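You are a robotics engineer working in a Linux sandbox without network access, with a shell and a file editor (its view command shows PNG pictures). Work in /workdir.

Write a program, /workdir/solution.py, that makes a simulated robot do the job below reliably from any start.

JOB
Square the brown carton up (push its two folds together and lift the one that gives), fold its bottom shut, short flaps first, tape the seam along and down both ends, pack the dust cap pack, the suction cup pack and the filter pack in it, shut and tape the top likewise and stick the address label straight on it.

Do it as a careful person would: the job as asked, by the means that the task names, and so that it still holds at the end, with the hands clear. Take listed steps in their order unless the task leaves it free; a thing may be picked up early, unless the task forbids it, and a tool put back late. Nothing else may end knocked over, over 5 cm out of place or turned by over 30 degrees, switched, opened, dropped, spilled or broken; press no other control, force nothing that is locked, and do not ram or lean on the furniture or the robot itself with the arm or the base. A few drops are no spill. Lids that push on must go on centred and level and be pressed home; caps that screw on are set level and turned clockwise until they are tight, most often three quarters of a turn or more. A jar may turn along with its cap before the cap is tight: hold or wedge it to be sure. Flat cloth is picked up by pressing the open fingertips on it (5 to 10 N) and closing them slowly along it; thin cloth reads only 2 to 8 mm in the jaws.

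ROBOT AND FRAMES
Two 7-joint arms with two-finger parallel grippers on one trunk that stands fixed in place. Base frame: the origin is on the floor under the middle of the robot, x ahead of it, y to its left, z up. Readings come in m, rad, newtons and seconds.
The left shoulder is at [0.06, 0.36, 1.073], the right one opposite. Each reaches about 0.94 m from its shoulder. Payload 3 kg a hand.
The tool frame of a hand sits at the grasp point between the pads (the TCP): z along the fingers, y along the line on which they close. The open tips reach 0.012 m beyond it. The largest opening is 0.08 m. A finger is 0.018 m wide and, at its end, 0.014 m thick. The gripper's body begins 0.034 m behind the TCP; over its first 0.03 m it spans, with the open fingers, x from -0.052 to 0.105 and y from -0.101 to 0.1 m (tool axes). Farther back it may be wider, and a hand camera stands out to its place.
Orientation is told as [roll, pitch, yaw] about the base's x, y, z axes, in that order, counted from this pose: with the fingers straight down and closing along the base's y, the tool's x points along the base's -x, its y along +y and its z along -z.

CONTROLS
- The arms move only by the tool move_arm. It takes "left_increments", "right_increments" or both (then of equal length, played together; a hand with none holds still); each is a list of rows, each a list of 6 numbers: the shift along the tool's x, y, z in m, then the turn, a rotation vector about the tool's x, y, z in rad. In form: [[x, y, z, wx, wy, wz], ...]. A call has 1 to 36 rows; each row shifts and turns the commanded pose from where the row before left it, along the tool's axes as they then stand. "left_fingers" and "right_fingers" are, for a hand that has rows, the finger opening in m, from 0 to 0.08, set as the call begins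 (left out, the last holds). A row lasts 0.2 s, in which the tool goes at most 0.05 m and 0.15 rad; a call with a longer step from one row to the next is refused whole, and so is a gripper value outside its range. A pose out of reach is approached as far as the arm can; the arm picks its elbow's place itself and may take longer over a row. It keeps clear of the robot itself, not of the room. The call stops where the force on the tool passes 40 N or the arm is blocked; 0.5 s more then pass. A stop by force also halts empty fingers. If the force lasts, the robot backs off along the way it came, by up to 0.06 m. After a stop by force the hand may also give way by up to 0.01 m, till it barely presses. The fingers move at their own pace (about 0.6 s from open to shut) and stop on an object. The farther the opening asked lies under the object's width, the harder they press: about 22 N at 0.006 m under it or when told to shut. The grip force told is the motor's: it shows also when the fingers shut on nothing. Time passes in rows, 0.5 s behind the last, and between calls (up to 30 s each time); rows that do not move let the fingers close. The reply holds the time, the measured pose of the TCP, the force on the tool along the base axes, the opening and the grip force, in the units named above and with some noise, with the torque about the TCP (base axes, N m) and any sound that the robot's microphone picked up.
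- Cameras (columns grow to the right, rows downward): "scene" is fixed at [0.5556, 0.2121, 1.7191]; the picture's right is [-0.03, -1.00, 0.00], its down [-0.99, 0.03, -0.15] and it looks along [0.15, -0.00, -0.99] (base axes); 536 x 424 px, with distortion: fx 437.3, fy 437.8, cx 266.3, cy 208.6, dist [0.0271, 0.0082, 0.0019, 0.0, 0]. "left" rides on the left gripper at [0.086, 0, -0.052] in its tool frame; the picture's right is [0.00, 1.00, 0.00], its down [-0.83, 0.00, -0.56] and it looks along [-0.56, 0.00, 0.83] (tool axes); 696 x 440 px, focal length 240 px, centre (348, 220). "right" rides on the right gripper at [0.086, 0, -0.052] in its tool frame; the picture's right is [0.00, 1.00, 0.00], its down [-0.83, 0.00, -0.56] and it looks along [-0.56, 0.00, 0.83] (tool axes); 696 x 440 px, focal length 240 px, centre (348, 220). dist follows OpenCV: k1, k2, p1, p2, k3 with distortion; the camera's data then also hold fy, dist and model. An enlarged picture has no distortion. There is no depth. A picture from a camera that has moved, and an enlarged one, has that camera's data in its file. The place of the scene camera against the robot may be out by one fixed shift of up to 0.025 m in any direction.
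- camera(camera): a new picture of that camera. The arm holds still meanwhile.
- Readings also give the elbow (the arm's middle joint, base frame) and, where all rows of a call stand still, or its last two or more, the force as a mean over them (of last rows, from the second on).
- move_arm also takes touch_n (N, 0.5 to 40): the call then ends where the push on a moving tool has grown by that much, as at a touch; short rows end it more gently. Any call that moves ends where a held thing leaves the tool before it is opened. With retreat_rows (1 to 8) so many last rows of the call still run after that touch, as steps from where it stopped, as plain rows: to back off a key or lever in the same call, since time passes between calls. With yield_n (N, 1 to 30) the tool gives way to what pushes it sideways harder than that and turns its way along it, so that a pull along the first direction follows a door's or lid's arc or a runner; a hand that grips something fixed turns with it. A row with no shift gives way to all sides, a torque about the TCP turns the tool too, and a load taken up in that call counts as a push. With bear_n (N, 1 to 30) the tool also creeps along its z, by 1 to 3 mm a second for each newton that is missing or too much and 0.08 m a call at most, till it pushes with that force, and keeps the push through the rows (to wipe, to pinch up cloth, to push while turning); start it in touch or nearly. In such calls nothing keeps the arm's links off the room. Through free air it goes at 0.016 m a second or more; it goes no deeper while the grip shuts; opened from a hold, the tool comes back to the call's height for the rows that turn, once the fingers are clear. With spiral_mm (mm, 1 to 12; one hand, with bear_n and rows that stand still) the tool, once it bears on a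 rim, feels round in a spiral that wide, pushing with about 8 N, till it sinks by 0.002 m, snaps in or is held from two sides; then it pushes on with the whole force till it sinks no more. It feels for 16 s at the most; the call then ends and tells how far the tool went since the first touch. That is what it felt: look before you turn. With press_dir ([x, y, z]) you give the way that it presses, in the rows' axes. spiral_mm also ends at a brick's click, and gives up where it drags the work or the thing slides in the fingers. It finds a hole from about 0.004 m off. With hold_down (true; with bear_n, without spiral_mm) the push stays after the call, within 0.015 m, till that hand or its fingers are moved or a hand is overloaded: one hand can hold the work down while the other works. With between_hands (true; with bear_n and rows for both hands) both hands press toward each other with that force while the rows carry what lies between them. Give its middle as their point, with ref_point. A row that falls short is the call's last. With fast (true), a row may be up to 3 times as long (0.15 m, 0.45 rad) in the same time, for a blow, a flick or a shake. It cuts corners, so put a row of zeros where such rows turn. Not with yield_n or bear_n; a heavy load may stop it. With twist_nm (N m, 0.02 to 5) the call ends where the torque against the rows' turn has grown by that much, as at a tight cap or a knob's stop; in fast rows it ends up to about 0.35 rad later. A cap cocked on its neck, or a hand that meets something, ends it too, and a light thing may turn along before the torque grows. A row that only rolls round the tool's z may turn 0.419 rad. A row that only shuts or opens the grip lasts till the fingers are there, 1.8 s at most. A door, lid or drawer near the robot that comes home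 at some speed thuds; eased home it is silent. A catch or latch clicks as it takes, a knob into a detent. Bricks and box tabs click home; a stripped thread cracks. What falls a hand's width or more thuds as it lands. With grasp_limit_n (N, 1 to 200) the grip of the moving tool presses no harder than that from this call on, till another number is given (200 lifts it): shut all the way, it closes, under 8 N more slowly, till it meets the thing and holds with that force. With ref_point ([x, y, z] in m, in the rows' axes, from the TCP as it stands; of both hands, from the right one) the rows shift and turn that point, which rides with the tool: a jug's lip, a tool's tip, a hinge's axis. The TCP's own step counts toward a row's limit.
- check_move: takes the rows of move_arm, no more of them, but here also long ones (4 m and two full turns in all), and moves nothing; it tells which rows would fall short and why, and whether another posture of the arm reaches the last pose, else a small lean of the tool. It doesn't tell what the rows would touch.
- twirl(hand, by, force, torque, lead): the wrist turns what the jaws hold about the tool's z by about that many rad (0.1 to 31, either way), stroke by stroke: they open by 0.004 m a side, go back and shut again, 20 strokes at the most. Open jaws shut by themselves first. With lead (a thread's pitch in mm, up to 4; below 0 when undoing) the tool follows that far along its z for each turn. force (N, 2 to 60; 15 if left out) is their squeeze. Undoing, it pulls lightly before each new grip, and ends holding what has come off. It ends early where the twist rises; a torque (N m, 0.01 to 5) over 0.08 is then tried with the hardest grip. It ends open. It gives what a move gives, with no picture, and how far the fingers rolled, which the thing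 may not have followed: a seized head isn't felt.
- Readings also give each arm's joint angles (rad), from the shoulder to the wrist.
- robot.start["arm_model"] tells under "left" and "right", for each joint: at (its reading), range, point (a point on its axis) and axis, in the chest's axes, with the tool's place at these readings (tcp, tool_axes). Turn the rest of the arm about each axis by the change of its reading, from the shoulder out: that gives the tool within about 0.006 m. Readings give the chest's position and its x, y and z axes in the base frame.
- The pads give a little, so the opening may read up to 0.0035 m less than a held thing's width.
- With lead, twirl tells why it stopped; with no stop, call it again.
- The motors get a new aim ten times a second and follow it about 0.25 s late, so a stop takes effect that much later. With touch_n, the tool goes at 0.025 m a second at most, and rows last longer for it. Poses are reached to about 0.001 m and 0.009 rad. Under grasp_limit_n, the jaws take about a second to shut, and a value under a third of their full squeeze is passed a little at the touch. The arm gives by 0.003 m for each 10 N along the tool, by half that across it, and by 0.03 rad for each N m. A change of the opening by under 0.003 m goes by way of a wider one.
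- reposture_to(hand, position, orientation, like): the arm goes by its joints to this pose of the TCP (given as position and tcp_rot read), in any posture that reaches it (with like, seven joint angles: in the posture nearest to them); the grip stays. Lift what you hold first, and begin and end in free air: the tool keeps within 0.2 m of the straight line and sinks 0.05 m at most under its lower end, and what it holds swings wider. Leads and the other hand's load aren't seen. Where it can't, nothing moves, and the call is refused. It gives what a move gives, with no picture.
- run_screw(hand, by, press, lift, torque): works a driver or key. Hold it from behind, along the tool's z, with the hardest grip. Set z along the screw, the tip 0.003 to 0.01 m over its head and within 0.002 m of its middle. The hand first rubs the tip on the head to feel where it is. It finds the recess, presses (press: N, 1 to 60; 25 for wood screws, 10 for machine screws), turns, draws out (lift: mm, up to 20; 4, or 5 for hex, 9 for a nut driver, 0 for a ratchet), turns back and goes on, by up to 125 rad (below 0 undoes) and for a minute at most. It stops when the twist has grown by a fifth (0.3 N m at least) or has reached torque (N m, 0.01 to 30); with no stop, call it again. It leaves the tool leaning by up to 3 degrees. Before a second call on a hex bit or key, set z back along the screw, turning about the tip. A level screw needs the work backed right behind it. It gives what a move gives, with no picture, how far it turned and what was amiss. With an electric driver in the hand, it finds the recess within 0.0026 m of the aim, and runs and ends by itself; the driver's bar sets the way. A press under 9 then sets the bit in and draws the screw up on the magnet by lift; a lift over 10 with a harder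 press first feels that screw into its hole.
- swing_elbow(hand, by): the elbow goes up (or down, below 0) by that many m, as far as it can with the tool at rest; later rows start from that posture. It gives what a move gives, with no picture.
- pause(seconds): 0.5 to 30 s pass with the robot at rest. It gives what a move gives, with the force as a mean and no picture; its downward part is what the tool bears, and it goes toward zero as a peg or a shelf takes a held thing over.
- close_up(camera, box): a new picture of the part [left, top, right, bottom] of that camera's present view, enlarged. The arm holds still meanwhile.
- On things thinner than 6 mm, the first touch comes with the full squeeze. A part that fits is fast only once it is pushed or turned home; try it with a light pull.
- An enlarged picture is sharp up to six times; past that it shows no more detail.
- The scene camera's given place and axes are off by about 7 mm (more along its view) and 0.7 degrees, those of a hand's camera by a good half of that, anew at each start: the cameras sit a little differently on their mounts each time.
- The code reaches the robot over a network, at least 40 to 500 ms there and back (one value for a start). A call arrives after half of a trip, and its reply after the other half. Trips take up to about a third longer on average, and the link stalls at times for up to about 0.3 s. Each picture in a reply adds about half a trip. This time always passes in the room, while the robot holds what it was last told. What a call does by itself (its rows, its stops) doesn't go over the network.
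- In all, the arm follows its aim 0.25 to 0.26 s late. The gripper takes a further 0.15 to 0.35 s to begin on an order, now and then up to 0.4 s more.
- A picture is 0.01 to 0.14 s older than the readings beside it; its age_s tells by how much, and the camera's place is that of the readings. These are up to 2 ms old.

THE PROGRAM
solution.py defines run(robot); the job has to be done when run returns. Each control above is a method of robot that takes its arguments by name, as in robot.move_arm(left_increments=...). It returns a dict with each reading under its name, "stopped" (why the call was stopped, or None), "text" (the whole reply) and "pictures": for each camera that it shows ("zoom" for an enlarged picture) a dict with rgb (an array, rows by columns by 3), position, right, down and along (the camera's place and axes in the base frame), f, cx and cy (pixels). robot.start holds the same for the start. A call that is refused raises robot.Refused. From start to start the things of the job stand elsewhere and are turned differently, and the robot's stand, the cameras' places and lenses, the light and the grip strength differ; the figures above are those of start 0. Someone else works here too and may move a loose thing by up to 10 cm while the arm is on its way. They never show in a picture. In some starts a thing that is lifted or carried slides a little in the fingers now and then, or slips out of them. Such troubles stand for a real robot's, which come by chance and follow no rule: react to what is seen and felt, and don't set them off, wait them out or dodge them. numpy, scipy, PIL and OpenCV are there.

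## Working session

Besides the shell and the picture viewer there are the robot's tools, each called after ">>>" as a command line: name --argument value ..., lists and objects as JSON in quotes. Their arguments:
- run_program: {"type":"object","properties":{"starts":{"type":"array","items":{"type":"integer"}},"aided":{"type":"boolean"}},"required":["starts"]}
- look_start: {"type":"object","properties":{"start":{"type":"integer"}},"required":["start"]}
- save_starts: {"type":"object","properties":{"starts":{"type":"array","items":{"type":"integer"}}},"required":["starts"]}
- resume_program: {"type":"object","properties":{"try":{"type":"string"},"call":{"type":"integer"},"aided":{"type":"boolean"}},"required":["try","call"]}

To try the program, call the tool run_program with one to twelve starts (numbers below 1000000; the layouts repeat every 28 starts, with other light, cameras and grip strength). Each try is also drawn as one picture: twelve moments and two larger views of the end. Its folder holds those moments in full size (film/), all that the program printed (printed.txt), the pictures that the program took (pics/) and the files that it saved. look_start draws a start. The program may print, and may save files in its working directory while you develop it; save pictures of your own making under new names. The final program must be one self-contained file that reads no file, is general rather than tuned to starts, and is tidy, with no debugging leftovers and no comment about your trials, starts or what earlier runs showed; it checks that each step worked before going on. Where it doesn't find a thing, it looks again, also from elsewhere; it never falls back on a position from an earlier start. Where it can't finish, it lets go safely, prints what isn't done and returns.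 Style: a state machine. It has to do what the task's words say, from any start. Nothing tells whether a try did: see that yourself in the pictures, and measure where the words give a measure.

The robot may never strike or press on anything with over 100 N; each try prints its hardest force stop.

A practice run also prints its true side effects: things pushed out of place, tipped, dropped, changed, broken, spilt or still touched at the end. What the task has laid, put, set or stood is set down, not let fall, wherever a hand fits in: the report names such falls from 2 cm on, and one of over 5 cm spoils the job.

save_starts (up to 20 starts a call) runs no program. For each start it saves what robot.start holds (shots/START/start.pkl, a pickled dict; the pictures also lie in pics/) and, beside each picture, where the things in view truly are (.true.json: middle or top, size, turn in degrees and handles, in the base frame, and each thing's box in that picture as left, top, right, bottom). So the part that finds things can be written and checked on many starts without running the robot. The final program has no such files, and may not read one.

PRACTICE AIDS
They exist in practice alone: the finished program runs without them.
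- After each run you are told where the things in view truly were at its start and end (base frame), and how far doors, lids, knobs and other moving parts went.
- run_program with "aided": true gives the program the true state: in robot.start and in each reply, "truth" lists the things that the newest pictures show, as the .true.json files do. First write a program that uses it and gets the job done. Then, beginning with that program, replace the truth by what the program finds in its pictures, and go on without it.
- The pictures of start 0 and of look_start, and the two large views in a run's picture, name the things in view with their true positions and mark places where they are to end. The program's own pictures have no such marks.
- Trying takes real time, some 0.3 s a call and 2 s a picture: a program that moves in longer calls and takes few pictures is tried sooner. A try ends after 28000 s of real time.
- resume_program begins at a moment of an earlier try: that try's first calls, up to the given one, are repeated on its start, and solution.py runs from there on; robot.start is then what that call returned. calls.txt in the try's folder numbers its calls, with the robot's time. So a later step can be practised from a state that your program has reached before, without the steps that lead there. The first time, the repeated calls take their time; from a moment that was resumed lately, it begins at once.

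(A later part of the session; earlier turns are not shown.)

```bash
cd /workdir; cat src/c1_tools.py; cat src/d0_packs.py
```

```text
# ---------------------------------------------------------------- handling the tape gun and the label

TAIL, LABEL_SIDE = 0.046, -0.028


def out_of_reach(gun):
    """The shift that brings the gun within reach of the left hand."""
    return within_reach('left', *gun_grasp(gun))[0] - gun_grasp(gun)[0]


class Sticking(Handling):

    def find_gun(self, guess):
        def look(gun):
            above = within_reach('left', *gun_grasp(gun, 0.15))
            self.travel({'left': (level(above[0], 1.0), above[1])}, fingers=0.08)
            self.reposture('left', above, POSTURE['left'])
            return [self.view('left')]

        return self.track('tape gun', guess, look, gun_in, 0.4, ['left'])

    def gun_hold(self):
        """How the gun lies in the left hand now."""
        hold = handle_in(self.view('left'), self.pose('left'))
        require(hold and abs(self.gap('left') - HANDLE_WIDTH) < 0.006, 'the tape gun is not in the hand')
        return hold

    def grip_gun(self, gun, hold=GUN_HOLD):
        self.go('left', within_reach('left', *gun_grasp(gun, 0.045, hold)), fingers=0.042)
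        require(not self.go('left', gun_grasp(gun, 0, hold), step=0.005, touch_n=8), 'something is in the way of the fingers')
        self.grip('left', 0.0, 8)
        require(abs(self.gap('left') - HANDLE_WIDTH) < 0.005, 'the tape gun is not in the hand')

    def slide_gun(self, gun, by):
        """Slides the gun over the table by the rear of its handle, which is in reach where its middle is not."""
        self.grip_gun(Block(gun.at(-0.07), gun.yaw, GUN), Hold())
        self.shift('left', by, step=0.01)
        self.grip('left', 0.042, 3)
        self.shift('left', 0.05 * Z)
        return Block(gun.middle + by, gun.yaw, GUN)

    def raise_gun(self, gun, carton):
        """Brings the gun upright beside the carton. It is never lifted level: so its weight would twist it in the fingers."""
        p, R = gun_grasp(gun)
        edge = level(gun.at(0, -0.062), TABLE)
        rolled = [(edge + turn @ (p - edge), turn @ R) for turn in (rot(gun.along, angle) for angle in sweep(0, 35, 5))]
        self.go('left', *rolled, (rolled[-1][0] + 0.03 * Z, None), step=0.01)
        beside = GUN_HOLD.placed(level(carton.at(0, 0.25), carton.middle[2] + 0.11), ROLLER,
                                 rot(carton.across, -10) @ axes(-carton.across, Z))
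        way = [(level(p + share * (beside[0] - p), height), rot(heading(gun.yaw + axis), 38) @ R)
               for share, height, axis in ((0.1, 0.9, 0), (0.3, 0.98, -50), (0.5, 1.04, -100), (0.7, 1.08, -140))]
        self.go('left', *way, beside, turn=0.1)

    def put_gun_down(self, place):
        """Lays the gun down as near to the place as the arm reaches; returns where that is."""
        self.go('left', within_reach('left', *gun_grasp(place, 0.22)), turn=0.1, slack=0.03)
        hold = handle_in(self.view('left'), self.pose('left')) or GUN_HOLD
        place = Block(place.middle + out_of_reach(place), place.yaw, GUN)
        self.go('left', within_reach('left', *gun_grasp(place, 0.025, hold)), slack=0.03)
        self.shift('left', -0.04 * Z, step=0.002, touch_n=6)
        self.grip('left', 0.042, 4)
        self.go('left', within_reach('left', *gun_grasp(place, 0.15, hold)), step=0.02, slack=0.03)
        return place

    def lay_tape(self, carton, hold):
        """Runs the gun up the near wall, along the seam and down the far wall, and cuts the tape there.

        `hold` tells how the gun lies in the left hand. The right hand starts on the seam. The push on the
        walls suits the strength of the grip, as a harder one would lever the gun round in the fingers."""
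        ahead, top, roller = carton.along, LONG_CREASE + CARD / 2, hold.point(ROLLER)
        push = float(np.clip(0.21 * self.reply['left_grip_force'], 4.6, 6))

        def gun(along, up, lean, across=0.0):
            return hold.placed(carton.at(along, across, top + up), ROLLER, rot(carton.across, lean) @ axes(-carton.across, Z))

        def where():
            offset = self.point('left', roller) - carton.at(up=top)
            return offset @ ahead, offset[2]

        def roll(along, up, lean, normal, rows=0, **options):
            """Rolls on while pressing on a face; `normal` is 0 for the top and -90 or 90 for the walls."""
            options.setdefault('bear_n', float(np.interp(abs(normal), [0, 45, 90], [7.5, 6, push])))
            self.go('left', gun(along, up, lean), step=0.004, turn=0.04, hold=rows, press=-Z * cos(normal) - ahead * sin(normal), **options)
            require(self.gap('left') < HANDLE_WIDTH + 0.006, 'the tape gun has been levered round')

        def round_edge(first, leans, done):
            """Rolls round an edge in short steps, each along the face on which the roller is felt to bear."""
            normal = farthest = first
            for _ in range(24):
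                along, up = where()
                roll(along + 0.0035 * cos(normal), up - 0.0035 * sin(normal), np.interp(farthest - first, [10, 45, 80], leans), normal, 3)
                felt = (self.force('left') - weight) @ np.column_stack([ahead, Z])
                normal = math.degrees(math.atan2(*felt)) + 10 if np.linalg.norm(felt) > 2 else normal + 25
                normal = float(np.clip(normal, first, first + 90))
                farthest = max(farthest, normal)
                if normal > first + 80 and done(*where()):
                    return
            raise Trouble('the roller does not get round the edge')

        self.go('left', gun(0, 0.05, -10, 0.18), gun(-0.15, 0.04, -25), gun(-0.145, -TAIL, -42), turn=0.1, hold=5)
        weight = self.force('left')
        self.go('left', gun(-0.13, -TAIL, -42), step=0.003)
        roll(-0.128, -TAIL, -42, -90, 14)
        near = where()[0]
        require(abs(near + 0.126) < 0.012, 'the roller does not meet the near wall')
        roll(near, -0.005, -42, -90)
        round_edge(-90, (-42, -35, -10), lambda along, up: along > near + 0.018)
        roll(max(near + 0.03, where()[0]), where()[1], -8, 0, 4, hold_down=True)
        self.shift('right', 0.025 * Z, step=0.005)
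        self.shift('right', -0.065 * carton.across, step=0.02)
        self.shift('right', -0.021 * Z, step=0.004)
        self.shift('right', 0 * Z, hold=8, bear_n=14, press=-Z, hold_down=True)
        for along, lean in ((-0.03, 8), (0.04, 15), (near + 0.228, 24)):
            roll(along, where()[1], lean, 0)
        round_edge(0, (24, 55, 72), lambda along, up: up < -0.008)
        roll(where()[0], -TAIL, 72, 90)
        self.heard = ''
        for lean in (48, 42, 37, 32, 27):
            roll(where()[0], -TAIL, lean, 90, 3, bear_n=4)
            if 'snap' in self.heard:
                break
        self.go('left', gun(where()[0] + 0.025, -TAIL, lean), step=0.005)
        self.go('left', gun(0.15, 0.06, 30), gun(0.05, 0.08, 0, 0.22), step=0.025)
        self.shift('right', 0.02 * Z, step=0.005)
        self.shift('right', 0.12 * Z - 0.1 * carton.across - 0.1 * X)

    def find_label(self, guess):
        def look(label):
            self.travel({'right': label_grasp(label, 0.04, 0.06)}, fingers=0.056)
            return [self.view('right')]

        return self.track('label', guess, look, label_in, 0.3, ['right'])

    def take_label(self, label):
        """Pinches the end that stands out from the feeder and peels the label off."""
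        self.go('right', label_grasp(label, 0.04), fingers=0.056)
        self.go('right', label_grasp(label), step=0.008)
        self.grip('right', 0.0, 7)
        self.go('right', *[label_grasp(label, *place) for place in ((0.03, 0.005), (0.06, 0.035), (0.09, 0.085))], step=0.005)

    def label_hold(self, carton):
        """How the label lies in the right hand, seen from above by the left one; None if it is not there."""
        self.travel({'right': (carton.at(-0.074, LABEL_SIDE, 0.172), axes(carton.along * cos(30) - Z * sin(30), -carton.across))})
        self.travel({'left': (carton.at(0.07, LABEL_SIDE, 0.25), down(carton.yaw - 180))}, fingers=0.08)
        hold, contrast = hold_in(self.view('left'), self.pose('right'), HELD_LABEL_EDGES, (0.016, 0.016, 24))
        self.shift('left', 0.1 * carton.across)
        return hold if contrast > 0.22 else None

    def lay_label(self, carton, hold):
        """Sets the label's free end on the carton, lowers the rest, and lets go while the left hand holds that end down."""
        top = LONG_CREASE + CARD / 2

        def lowered(angle, pitch, up=0.0):
            point = carton.at(0.057 - 0.072 * cos(angle), LABEL_SIDE, top + 0.002 + 0.072 * sin(angle) + up)
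            return hold.placed(point, vec(0, 0, 0.043), axes(carton.along * cos(pitch) - Z * sin(pitch), -carton.across))

        def finger(up, along=0.034, across=0.0):
            R = side_axes('left', rot(Z, -70) @ carton.across, -Z, 59)
            return placed(carton.at(along, LABEL_SIDE + across, top + up), LOWER_EDGE, R)

        self.travel({'left': finger(0.06, 0.08, 0.06)}, fingers=0.002)
        self.go('right', lowered(42, 30, 0.03))
        self.go('right', *[lowered(*at) for at in ((42, 30), (35, 33), (25, 40), (12, 47))], step=0.005)
        self.go('left', finger(0.025, 0.05), finger(0.005), step=0.015)
        self.shift('left', 0 * Z, hold=8, bear_n=10, press=-Z, hold_down=True)
        self.grip('right', 0.012, 3)
        self.shift('right', -0.03 * self.pose('right')[1][:, 2], step=0.003)
        self.shift('right', 0.05 * Z - 0.1 * carton.along - 0.1 * carton.across)
        self.shift('left', 0.03 * Z, step=0.006)

    def press_label(self, label):
        """Presses the label on with both fingertips, from its far end to its near one."""
        for along in (0.038, 0.0, -0.038):
            p, R = placed(level(label.at(along), TABLE + label.size[2]), TIP, down(label.yaw - 180))
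            self.go('left', (level(self.pose('left')[0], p[2] + 0.035), None), (p + 0.035 * Z, R), (p + 0.005 * Z, R), step=0.015, fingers=0.022)
            self.shift('left', 0 * Z, hold=8, bear_n=10, press=-Z)
        self.shift('left', 0.03 * Z, step=0.006)


# ---------------------------------------------------------------- handling the packs

def pose_cost(hand, pose, opening, obstacles):
    """Zero for a pose with room and reach to spare; None if the hand cannot take it."""
    reach = min(reach_left(hand, pose), reach_left(hand, (pose[0] + 0.05 * Z, pose[1])))
    if reach < 0.005:
        return None
    points = hand_points(pose, opening)
    room = min([points[:, 2].min() - TABLE] + [block.distance(points) for block in obstacles])
    return None if room < 0.005 else 150 * max(0, 0.013 - room) + 30 * max(0, 0.02 - reach)


def ranked(choices, cost_of):
    """The choices whose cost is not None, cheapest first."""
    rated = [(cost_of(choice), choice) for choice in choices]
    return [choice for cost, choice in sorted((r for r in rated if r[0] is not None), key=lambda r: r[0])]


class Grasp:
    """A grasp of a pack across its width, from above: pitched about the closing line, rolled about the pack's length."""

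    def __init__(self, hand, flip, pitch=0, roll=0, slide=0.0):
        self.hand, self.flip, self.pitch, self.roll, self.slide = hand, flip, pitch, roll, slide
        self.effort = abs(pitch) / 30 + abs(roll) / 15 + abs(slide) / 0.04

    def opening(self, pack):
        return min(0.08, pack.size[1] + 0.018 + 0.0005 * abs(self.roll))

    def holding(self, pack):
        """The tool's pose once the pack, at this place, lies true between the pads."""
        yaw, depth = pack.yaw + self.flip, 0.002 + 0.0003 * abs(self.roll) + 0.0001 * abs(self.pitch)
        p = pack.at(up=pack.size[2] / 2 - depth) - self.slide * heading(yaw)
        return p, rot(heading(yaw + 90), self.pitch) @ down(yaw)

    def aimed(self, pack):
        p, R = self.holding(pack)
        return p, rot(pack.along, self.roll) @ R

    def cost(self, pack, obstacles, setting_down=False):
        cost = pose_cost(self.hand, self.holding(pack) if setting_down else self.aimed(pack), self.opening(pack), obstacles)
        return None if cost is None else cost + self.effort


PLAIN_GRASPS = [Grasp(hand, flip) for hand in HANDS for flip in (0, 180)]
ALL_GRASPS = [Grasp(hand, flip, pitch, roll, slide) for hand in HANDS for flip in (0, 180)
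              for pitch in (0, -12, 12, -24, 24) for roll in (0, -10, 10) for slide in (0, -0.02, 0.02)]

# Where each pack goes in the carton: the grasp's slide, the hand's place along the carton, and its roll toward the far end.
PLACES = {'dust cap pack': (0.015, 0.043, 36), 'suction cup pack': (0.0, -0.002, 0), 'filter pack': (0.0, -0.002, 0)}


def shapes(name):
    """The pack's size when it lies flat, on its side and on its end."""
    length, width, height = PACKS[name]
    return (length, width, height), (length, height, width), (width, height, length)


class Packing(Sticking):

    def __init__(self, robot):
        super().__init__(robot)
        self.packs, self.packed, self.carried = {}, {}, None
        self.flat = self.carton = self.gun = self.label = None

    def spot_pack(self, name, views, area, sizes):
        """The pack in these views and how clearly it shows; the gun and the standing carton have like colours."""
        views = [view.near(view.open > 0, 0) for view in views]
        for view in views:
            for block in [self.gun] + ([self.carton.hull] if self.carton else []):
                view.hide(corners(block))
        pack, contrast, density = pack_in(views, name, area, sizes)
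        return pack, min(contrast, 2 * density)

    def search_pack(self, name, sizes, seen=()):
        area = (self.table.near - 0.02, self.table.right - 0.05, self.table.near + 0.42, self.table.left)
        return self.search(name, lambda views: self.spot_pack(name, views, area, sizes), 0.17, seen=seen)

    def find_pack(self, name, hand):
        before = self.packs[name]
        area = np.r_[before.middle[:2] - 0.13, before.middle[:2] + 0.13].clip(self.table.right - 0.05)
        pack, clearness = self.spot_pack(name, [self.view(hand)], area, [before.size])
        if clearness < 0.27:
            pack = self.search_pack(name, shapes(name))
        return Block(pack.middle, wrap(pack.yaw, before.yaw, 180), pack.size)

    def fixtures(self):
        return [Block(self.label.at(0.026), self.label.yaw, FEEDER), self.gun]

    def obstacles(self, but=None):
        others = [pack for name, pack in self.packs.items() if name != but]
        return others + self.fixtures() + [self.carton.hull if self.carton else self.flat]

    def in_the_way(self, pack):
        """Whether the pack lies where the carton and the hands will work, or out of reach behind that."""
        zones = [Block(self.spot + vec(0.02, 0.16, 0), 0, (0.3, 0.77, 0.04)), Block(self.spot + vec(0.3, 0.26, 0), 0, (0.3, 0.6, 0.04))]
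        return min(zone.gap_to(pack) for zone in zones) < 0.003

    def free(self, pack, obstacles, room):
        outline = pack.outline()
        return (outline[:, 0].min() > self.table.near - 0.003 and self.table.right - 0.003 < outline[:, 1].min()
                and outline[:, 1].max() < self.table.left and min(block.gap_to(pack) for block in obstacles) > room)

    def packing_grasp(self, name, pack):
        grasps = [Grasp('left', flip, slide=PLACES[name][0]) for flip in (0, 180)]
        return next(iter(ranked(grasps, lambda grasp: grasp.cost(pack, self.obstacles(name)))), None)

    def plan_move(self, name, parking):
        """A grasp of the pack and a place to set it down: out of the way if parking, else fit for the packing grasp."""
        pack, obstacles = self.packs[name], self.obstacles(name)
        grasps = ranked(ALL_GRASPS, lambda grasp: grasp.cost(pack, obstacles))[:20]

        def slot_cost(slot):
            if not self.free(slot, obstacles, 0.025) or parking and self.in_the_way(slot):
                return None
            grasp = self.packing_grasp(name, slot)
            if grasp is None:
                return 3 + slot.middle[0] if parking else None
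            return grasp.cost(slot, obstacles) + slot.middle[0] + 0.5 * np.linalg.norm(slot.middle - self.spot)

        rows = np.r_[self.table.right + np.arange(0.025, 0.2, 0.015), self.spot[1] + np.arange(0.58, 0.75, 0.04)]
        slots = ranked([Block((x, y), yaw, pack.size) for x in self.table.near + np.arange(0.05, 0.32, 0.02) for y in rows
                        for yaw in (0, 90, 180, 270)] if grasps else [], slot_cost)
        options = []
        for grasp in grasps:
            for slot in slots:
                cost = grasp.cost(slot, obstacles, True)
                if cost is not None and cost < grasp.effort + 0.3:
                    options.append((grasp.cost(pack, obstacles) + slot_cost(slot), grasp, slot))
                    break
        return min(options, key=lambda option: option[0])[1:] if options else None

    def plan_slide(self, name):
        """A fingertip pose on the pack, and a short slide after which the pack is easy to grasp."""
        pack, obstacles = self.packs[name], self.obstacles(name)

        def fingertip(hand, yaw, lean):
            return hand, placed(pack.at(up=pack.size[2] / 2 + 0.0002 * abs(lean)), TIP, rot(heading(yaw + 90), lean) @ down(yaw))

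        def touch_cost(touch, shift=0 * Z):
            hand, (p, R) = touch
            cost = pose_cost(hand, (p + shift, R), 0.01, obstacles)
            return None if cost is None else cost + 1 + R[2, 2]

        touches = ranked([fingertip(hand, yaw, lean) for hand in HANDS for yaw in range(0, 360, 20) for lean in range(-40, 41, 10)],
                         touch_cost)
        room = min(0.005, min(block.gap_to(pack) for block in obstacles) - 0.001)
        for length in (0.03, 0.05, 0.08, 0.11, 0.15):
            for angle in sorted(range(0, 360, 15), key=cos):
                shift = length * heading(angle)
                way = [Block(pack.middle + share * shift, pack.yaw, pack.size) for share in sweep(0, 1, 0.01 / length)]
                if all(self.free(place, obstacles, room) for place in way) and any(
                        (grasp.cost(way[-1], obstacles) or 0) < 0.1 and grasp.cost(way[-1], obstacles) is not None for grasp in PLAIN_GRASPS):
                    for touch in touches:
                        if None not in (touch_cost(touch, shift / 2), touch_cost(touch, shift)):
                            return *touch, shift
        return None

    def hover(self, name, hand, pose):
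        """Looks at the pack from above the pose; tells whether it still lies where it was seen before."""
        before = self.packs[name]
        self.withdraw(*[other for other in HANDS if other != hand])
        self.travel({hand: (pose[0] + 0.14 * Z, pose[1])}, fingers=0.08)
        self.packs[name] = self.find_pack(name, hand)
        pack = self.packs[name]
        return apart(pack, before) < 0.008 and abs(pack.yaw - before.yaw) < 8 and (pack.size == before.size).all()

    def lift(self, name, grasp):
        pack, hand = self.packs[name], grasp.hand
        p, R = grasp.aimed(pack)
        self.go(hand, (p + 0.045 * Z, R), fingers=grasp.opening(pack))
        self.carried = name, grasp
        require(not self.go(hand, (p, R), step=0.005, touch_n=8), 'something is in the way of the fingers')
        self.grip(hand, 0.0, 6)
        self.shift(hand, 0.07 * Z, step=0.015)
        require(self.holds_pack(), f'the {name} is not in the hand')

    def holds_pack(self):
        name, grasp = self.carried
        return abs(self.gap(grasp.hand) - self.packs[name].size[1]) < 0.008 and self.reply[grasp.hand + '_grip_force'] > 8

    def set_down(self, place):
        (name, grasp), height = self.carried, ABOVE_ALL if self.carton else TABLE + 0.17
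        hand, (p, R) = grasp.hand, grasp.holding(place)
        self.go(hand, within_reach(hand, level(self.pose(hand)[0], height), self.pose(hand)[1]),
                within_reach(hand, level(p, height), R), (p + 0.05 * Z, R), (p + 0.02 * Z, R))
        self.go(hand, (p - 0.008 * Z, R), step=0.002, touch_n=3)
        require(self.holds_pack(), f'the {name} is not in the hand')
        self.grip(hand, min(0.08, self.gap(hand) + 0.016), 4)
        self.packs[name], self.carried = place, None
        self.shift(hand, 0.05 * Z, step=0.02)

    def move_pack(self, name, parking):
        """Sets the pack down in a better place; tells whether there was a way to try."""
        plan = self.plan_move(name, parking)
        if plan and self.hover(name, plan[0].hand, plan[0].aimed(self.packs[name])):
            self.lift(name, plan[0])
            self.set_down(plan[1])
        return bool(plan)

    def slide_pack(self, name):
        """Draws the pack out of a tight place with a fingertip; tells whether there was a way to try."""
        plan, before = self.plan_slide(name), self.packs[name]
        if plan and self.hover(name, *plan[:2]):
            hand, (p, R), shift = plan
            pack = self.packs[name]
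            self.go(hand, (p + pack.middle - before.middle + 0.015 * Z, R), fingers=0.01)
            self.shift(hand, -0.025 * Z, step=0.002, touch_n=2)
            self.shift(hand, 0 * Z, hold=3, bear_n=5, press=-Z)
            self.shift(hand, shift, step=0.006, bear_n=5, press=-Z)
            self.shift(hand, 0.04 * Z, step=0.01)
            self.packs[name] = Block(pack.middle + shift, pack.yaw, pack.size)
        return bool(plan)

    def improve(self, names, parking):
        """One step toward a better place for one of these packs; failing that, a neighbour makes way.

        Tells whether there was a step to try."""
        neighbours = [other for other in self.packs if other not in names
                      and any(self.packs[other].gap_to(self.packs[name]) < 0.08 for name in names)]
        return any(any(self.move_pack(name, parking) for name in group) or any(map(self.slide_pack, group))
                   for group in (names, neighbours))
```

```bash
cd /workdir; cat src/b2_edges.py src/b3_find.py
```

```text
# ---------------------------------------------------------------- fitting edges to pictures

# Colours are told on a log scale: lightness, red over green, green over blue.
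COLOUR_AXES = np.array([[1 / 3, 1 / 3, 1 / 3], [1.5, -1.5, 0], [0, 1.5, -1.5]], np.float32)
ANY, LIGHTER, DARKER, REDDER, YELLOWER = np.zeros(3), X, -X, Y, Z
CAMERA = vec(0.086, 0, -0.052)
CAMERA_AXES = np.column_stack([Y, vec(-0.827, 0, -0.5625), vec(-0.5625, 0, 0.827)])
PICTURE = vec(696, 440)
TABLE_TOP = TABLE * Z, np.eye(3)


def sample(image, pixels):
    """The image's values at these places; zero beyond its border."""
    places = pixels.reshape(-1, 1, 2).astype(np.float32)
    values = [cv2.remap(image, places[i:i + 32000], None, cv2.INTER_LINEAR) for i in range(0, len(places), 32000)]
    return np.concatenate(values).reshape(pixels.shape[:-1] + image.shape[2:])


class View:
    """A hand camera's picture."""

    def __init__(self, rgb, position, axes, focal, centre):
        self.rgb, self.position, self.axes, self.focal, self.centre = rgb, position, axes, focal, centre
        self.colour = np.log(rgb.astype(np.float32) + 12) @ COLOUR_AXES.T
        self.open = np.ones(rgb.shape[:2], np.float32)
        self._slopes = {}

    def pixels(self, points):
        local = (points - self.position) @ self.axes
        return self.focal * local[..., :2] / np.maximum(local[..., 2:], 1e-3) + self.centre

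    def hide(self, points):
        """Leaves out of account what lies behind the hull of these points."""
        points = points[(points - self.position) @ self.axes[:, 2] > 0.02]
        if len(points) > 2:
            cv2.fillConvexPoly(self.open, cv2.convexHull(self.pixels(points).astype(np.int32)), 0)
            self._slopes = {}

    def near(self, mask, pixels):
        """The same view, of which only the surroundings of the mask count."""
        view = copy.copy(self)
        view.open, view._slopes = self.open * (cv2.distanceTransform(np.uint8(~mask), cv2.DIST_L2, 3) <= pixels), {}
        return view

    def slopes(self, blur):
        """The change of colour along the rows and down the columns, scaled so that a step shows by its height."""
        blur = 2 ** (round(2 * math.log2(max(blur, 1))) / 2)
        if blur not in self._slopes:
            smooth = cv2.GaussianBlur(self.colour, (0, 0), blur)
            self._slopes[blur] = [np.gradient(smooth, axis=axis) * self.open[..., None] * (2.5 * blur) for axis in (1, 0)]
        return self._slopes[blur]

    def contrast(self, edges, blur):
        """How clearly each edge shows when the picture is blurred by that many metres, from -1 to 1."""
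        start, end, tint, face, other_face = np.moveaxis(edges, -2, 0)
        first, last, sight = self.pixels(start), self.pixels(end), self.position - start
        pixels = first[..., None, :] + (last - first)[..., None, :] * (np.arange(0.5, 6)[:, None] / 6)
        run = (last - first) / (np.linalg.norm(last - first, axis=-1, keepdims=True) + 1)
        depth = max(0.05, -np.mean(sight @ self.axes[:, 2]))
        right, below = (sample(slope, pixels).mean(axis=-2) for slope in self.slopes(blur * self.focal / depth))
        step = right * run[..., 1:] - below * run[..., :1]
        step = np.where(tint.any(axis=-1), (step * tint).sum(axis=-1), np.linalg.norm(step, axis=-1))
        return step / (abs(step) + 0.25) * (np.maximum((face * sight).sum(axis=-1), (other_face * sight).sum(axis=-1)) > 0)


def edge(start, end, tint=ANY, faces=(Z, Z), piece=1.0):
    """A straight edge between two faces, cut into pieces. Its left side has this tint compared with its right."""
    marks = np.linspace(start, end, math.ceil(np.linalg.norm(np.subtract(end, start)) / piece) + 1)
    return np.array([(a, b, tint, *faces) for a, b in zip(marks, marks[1:])], float)


def ring(points, tint, **options):
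    """The edges of a flat patch whose corners are given anticlockwise."""
    return np.vstack([edge(a, b, tint, **options) for a, b in zip(points, np.roll(points, -1, axis=0))])


def rectangle(along, across, height):
    return [(along[i], across[j], height) for i, j in ((0, 0), (1, 0), (1, 1), (0, 1))]


def box_edges(size, piece=1.0):
    half, edges = vec(*size) / 2, []
    for run, first, second in ((X, Y, Z), (Y, Z, X), (Z, X, Y)):
        for faces in ((a * first, b * second) for a in (-1, 1) for b in (-1, 1)):
            middle = (faces[0] + faces[1] + Z) * half
            edges.append(edge(middle - run * half, middle + run * half, ANY, faces, piece))
    return np.vstack(edges)


def posed(edges, places, frame=TABLE_TOP):
    """The edges in the base frame for each place (x, y, yaw) in the plane of the frame."""
    turns = frame[1] @ Rotation.from_euler('z', places[:, 2:3], degrees=True).as_matrix()
    moved = (edges.reshape(-1, 5 * edges.shape[-3], 3) @ turns.transpose(0, 2, 1)).reshape(len(places), -1, 5, 3)
    moved[:, :, :2] += (frame[0] + places[:, :2] @ frame[1].T[:2])[:, None, None]
    moved[:, :, 2] = edges[..., 2, :]
    return moved


def grid(middle, spans, steps):
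    ranges = [m + step * np.arange(-round(span / step), round(span / step) + 1) for m, span, step in zip(middle, spans, steps)]
    return np.stack(np.meshgrid(*ranges), axis=-1).reshape(-1, len(ranges))


def rate(views, edges_at, places, blur):
    """The mean contrast of the edges at each of the places."""
    batches = map(edges_at, np.array_split(places, len(places) // 1000 + 1))
    return np.concatenate([np.mean([view.contrast(edges, blur).mean(axis=1) for view in views], axis=0) for edges in batches])


def candidates(views, edges_at, middle, spans, steps, count=12):
    """The best places of a grid that lie apart from each other."""
    places, best = grid(middle, spans, steps), []
    scores = rate(views, edges_at, places, 0.55 * steps[0])
    for _ in range(count):
        best.append(places[scores.argmax()])
        scores[(abs(places - best[-1]) < 1.5 * vec(*steps)).all(axis=1)] = -1
    return np.array(best)


def refine(views, edges_at, places, steps, least_blur=0.0):
    """Climbs from these places in ever finer steps; returns the best place and its mean contrast."""
    steps = vec(*steps)
    while steps[0] > 0.0003:
        steps = steps / 1.6
        for _ in range(2):
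            tried = places[:, None] + grid(0 * steps, steps, steps)
            blur = max(least_blur, 0.8 * steps[0])
            scores = rate(views, edges_at, tried.reshape(-1, len(steps)), blur).reshape(len(places), -1)
            places, scores = tried[np.arange(len(places)), scores.argmax(axis=1)], scores.max(axis=1)
        places = places[np.argsort(-scores)[:max(3, len(places) // 2)]]
    return places[0], scores.max()


def locate(views, edges, middle, spans, steps, least_blur=0.0, frame=TABLE_TOP):
    """The place (x, y, yaw) within the spans at which the edges fit best, and their mean contrast there."""
    def edges_at(places):
        return posed(edges, places, frame)

    return refine(views, edges_at, candidates(views, edges_at, middle, spans, steps), steps, least_blur)


# ---------------------------------------------------------------- finding things in pictures

def groove(start, end, width):
    aside = np.cross(Z, unit(np.subtract(end, start))) * width / 2
    return np.vstack([edge(start - aside, end - aside, DARKER, piece=0.12), edge(start + aside, end + aside, LIGHTER, piece=0.12)])


def disc(x, y, height, radius, tint):
    """Short tangents all round a disc."""
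    return np.vstack([edge(*[vec(x, y, height) + radius * heading(angle + aside) for aside in (-12, 12)], tint)
                      for angle in range(0, 360, 45)])


PAD_LINES = (((0.009, 0.0404, 0.0095), (0.009, 0.0496, 0.0095), (0.009, 0.0496, -0.0054)),
             ((0.009, 0.0489, -0.0054), (-0.009, 0.0489, -0.0054), (-0.009, 0.0404, -0.0054), (-0.009, 0.0404, 0.0006)))
PAD_EDGES = np.vstack([edge(vec(*a) * (1, side, 1), vec(*b) * (1, side, 1), side * LIGHTER, (-Z, -Z))
                       for side in (-1, 1) for line in PAD_LINES for a, b in zip(line, line[1:])])
SLIT_EDGES = np.vstack([groove(vec(-0.0355, side * 0.047, 0.009), vec(-0.0355, side * 0.122, 0.009), 0.0055) for side in (-1, 1)])
FLAT_EDGES = np.vstack([SLIT_EDGES, SLIT_EDGES, ring(rectangle((-0.184, 0.184), (-0.123, 0.123), 0.009), ANY, piece=0.13)]
                       + [groove(vec(a, side * crease, 0.009), vec(b, side * crease, 0.009), 0.006) for side in (-1, 1)
                          for a, b, crease in ((-0.18, -0.04, SHORT_CREASE), (-0.03, 0.18, LONG_CREASE))])
HANDLE = rectangle((-0.1525, -0.0215), (-0.0295, -0.0085), 0.037)
GUN_EDGES = np.vstack([ring(HANDLE, REDDER, piece=0.045), disc(0.0345, 0.009, 0.057, 0.037, (REDDER - YELLOWER) / 2)])
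HELD_LABEL_EDGES = ring([(0.038, 0, 0.106), (-0.038, 0, 0.106), (-0.038, 0, -0.008), (0.038, 0, -0.008)], LIGHTER / 2,
                        piece=0.04, faces=(Y, -Y))
HANDLE_WIDTH, HANDLE_RIM, HANDLE_END = 0.022, -0.0068, vec(-0.0147, 0, -0.0118)
BESIDE_TAPE = np.linspace(0.036, 0.055, 9)
TABLE_EDGES = np.vstack([edge(0.9 * Y, 0 * Y, YELLOWER, piece=0.1), edge(0 * X, 0.4 * X, YELLOWER, piece=0.1)])


def mount_error(view, pose):
    """How the camera sits off its stated place, told by the open fingers' pads: shift in the tool frame, and roll."""
    def edges_at(errors):
        turns = Rotation.from_rotvec(-np.radians(errors[:, 3:]) * CAMERA_AXES[:, 2]).as_matrix()
        edges = np.repeat(PAD_EDGES[None], len(errors), axis=0)
        ends = (PAD_EDGES[:, :2] - CAMERA - errors[:, None, None, :3]) @ turns.transpose(0, 2, 1)[:, None] + CAMERA
        edges[:, :, :2], edges[:, :, 3:] = pose[0] + ends @ pose[1].T, -pose[1][:, 2]
        return edges

    steps = (0.0015, 0.0015, 0.0015, 1)
    error, contrast = refine([view], edges_at, candidates([view], edges_at, np.zeros(4), (0.014, 0.011, 0.015, 0), steps, 6), steps)
    return error if contrast > 0.45 else None


def flat_in(views, guess, spans):
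    steps = (0.006, 0.006, 3)
    places = candidates(views, lambda places: posed(SLIT_EDGES, places), (*guess.middle[:2], guess.yaw), spans, steps, 40)
    place, contrast = refine(views, lambda places: posed(FLAT_EDGES, places), places, steps, 0.0012 * len(views))
    return Block(place, place[2], FLAT), contrast


def gun_in(views, guess, spans):
    place, contrast = locate(views, GUN_EDGES, (*guess.middle[:2], guess.yaw), spans, (0.01, 0.01, 6))
    return Block(place, place[2], GUN), contrast


def label_in(views, guess, spans):
    """The label, lying level at the height of the guess."""
    edges = ring(rectangle((-0.0575, 0.0575), (-0.0385, 0.0385), guess.size[2]), LIGHTER / 4)
    place, contrast = locate(views, edges, (*guess.middle[:2], guess.yaw), spans, (0.009, 0.009, 8))
    return Block(place, place[2], guess.size), contrast


def carton_edges(stance):
    lying = stance.top == 'wall'
    edges = box_edges(stance.size - (vec(0.004, 0.001, 0) if lying else vec(0.007, 0.001, 0)), 0.12)
    edges[:, :2] -= stance.offset * X
    crease = stance.height + LONG_CREASE
    if stance.top == 'shut':
        edges = np.vstack([edges] + 2 * [groove(vec(-0.105, 0, stance.size[2]), vec(0.105, 0, stance.size[2]), 0.003)])
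    if stance.top == 'ajar':
        for side in (-1, 1):
            hinge, tip = vec(0, side * SHORT / 2, crease), vec(0, side * (SHORT / 2 - FLAP * sin(45)), crease + FLAP * cos(45))
            rim = [hinge - 0.11 * X, tip - 0.11 * X, tip + 0.11 * X, hinge + 0.11 * X]
            edges = np.vstack([edges] + [edge(a, b, piece=0.12) for a, b in zip(rim, rim[1:])])
    if stance.top == 'left flap out':
        edges = np.vstack([edges[edges[:, :2, 1].min(axis=1) < 0.07],
                           edge(vec(-0.105, SHORT / 2, crease), vec(0.105, SHORT / 2, crease), piece=0.12)])
    return edges


def carton_in(views, guess, spans):
    edges, height = carton_edges(guess.stance), guess.stance.height

    def edges_at(places):
        slant = np.outer(Z, Y) if guess.stance.top == 'wall' else np.outer(Y, X)
        skewed = np.repeat(edges[None], len(places), axis=0)
        skewed[:, :, :2] += (edges[:, :2] - height * Z) @ slant * np.radians(places[:, 3, None, None, None])
        return posed(skewed, places)

    places = candidates(views, edges_at, (*guess.middle[:2], guess.yaw, 0), (*spans, 0), (0.01, 0.01, 5, 1), 8)
    place, contrast = refine(views, edges_at, places, (0.01, 0.01, 5, 3), 0.0018)
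    return Carton(place, place[2], guess.stance, place[3]), contrast


def likeness(name, colour):
    """How far each colour, told against the table's, is that of this pack: 0 to 1."""
    red, yellow = colour[..., 1], colour[..., 2]
    margin = {'dust cap pack': np.minimum(red - 1.5 * yellow - 0.35, red + 0.1),
              'suction cup pack': np.minimum(red - 0.15, yellow - 0.1),
              'filter pack': -red - yellow - 0.85}[name]
    return np.clip(margin / 0.3, 0, 1)


def pack_in(views, name, area, shapes):
    """The pack, lying in one of these shapes, where its colour is densest in the area (low x, y, high x, y)."""
    points = np.stack(np.meshgrid(*[np.arange(area[i], area[i + 2], 0.005) for i in (0, 1)], [TABLE + 0.025]), axis=-1)[:, :, 0]
    votes = np.mean([sample(likeness(name, view.colour) * view.open, view.pixels(points)) for view in views], axis=0)
    votes = cv2.GaussianBlur(votes, (0, 0), 4, borderType=cv2.BORDER_CONSTANT)
    x, y, _ = points.reshape(-1, 3)[votes.argmax()]
    views = [view.near(likeness(name, view.colour) > 0.5, 0.012 * view.focal / np.linalg.norm(view.position - (x, y, TABLE)))
             for view in views]
    fits = [(*locate(views, box_edges(shape), (x, y, 0), (0.024, 0.024, 90), (0.004, 0.004, 6), 0.0005 * len(views)), shape) for shape in shapes]
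    place, contrast, shape = max(fits, key=lambda fit: fit[1])
    return Block(place, place[2], shape), contrast, votes.max()


def hold_in(view, pose, edges, spans):
    """How a held thing lies between the fingers, from its edges as they lie in the tool frame when it has not moved."""
    edges = edges.copy()
    edges[:, [0, 1, 3, 4]] = edges[:, [0, 1, 3, 4]][..., [2, 0, 1]]
    (z, x, angle), contrast = locate([view], edges, (0, 0, 0), spans, (0.002, 0.002, 2), frame=(pose[0], pose[1][:, [2, 0, 1]]))
    return Hold((x, 0, z), angle), contrast


def tape_shows(views, point, across):
    """Whether the tape covers this point of a face: it is yellower than the card on both sides of it, or it gleams."""
    def colour(view, offsets):
        return np.median(sample(view.colour, view.pixels(point + np.outer(offsets, across))), axis=0)

    steps = [colour(view, np.linspace(-0.014, 0.014, 15)) - (colour(view, -BESIDE_TAPE) + colour(view, BESIDE_TAPE)) / 2 for view in views]
    return any(step[2] > 0.15 or step[0] > 0.25 for step in steps)


def handle_in(view, pose):
    """How the tape gun lies in the fingers: the nearer its red handle is to the camera, the wider it looks.

    A gun that has swung far comes to rest with its handle against the camera."""
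    _, patches = cv2.connectedComponents(np.uint8(likeness('dust cap pack', view.colour) > 0.5))
    middle = patches[100:300, 330:366]
    if np.mean(middle > 0) < 0.5:
        return None
    handle = patches == np.bincount(middle[middle > 0]).argmax()
    if handle[:280].sum(axis=1).max() > 280:
        return Hold(turn=20)
    change = np.linalg.norm(np.gradient(cv2.blur(view.rgb.astype(np.float32), (1, 7)), axis=1), axis=2) ** 2

    def border(row, column):
        columns = np.arange(column - 4, column + 5).clip(0, change.shape[1] - 1)
        return np.average(columns, weights=change[row, columns] + 1e-6)

    def ray(column, row):
        return pose[1].T @ view.axes @ vec(*(vec(column, row) - view.centre) / view.focal, 1)

    camera, points = pose[1].T @ (view.position - pose[0]), []
    for row in np.flatnonzero(handle[:280].any(axis=1))[5::5]:
        left, right = (border(row, column) for column in np.flatnonzero(handle[row])[[0, -1]])
        points.append(camera + ray((left + right) / 2, row) * view.focal * HANDLE_WIDTH / max(right - left, 1))
    x, _, z = np.transpose(points)
    slope = theilslopes(z, x)[0]
    height = np.median(z - slope * x) - HANDLE_RIM
    column = round((left + right) / 2)
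    blue = np.log(view.rgb[300:412, column - 10:column + 11, 2].mean(axis=1) + 12)
    end = ray(column, 302 + (blue[:-4] - blue[4:]).argmax())
    end = camera + end * (height + HANDLE_END[2] + slope * camera[0] - camera[2]) / (end[2] - slope * end[0])
    angle = -math.degrees(math.atan(slope))
    return Hold((end - rot(Y, angle) @ HANDLE_END) * (1, 0, 1), angle)
```

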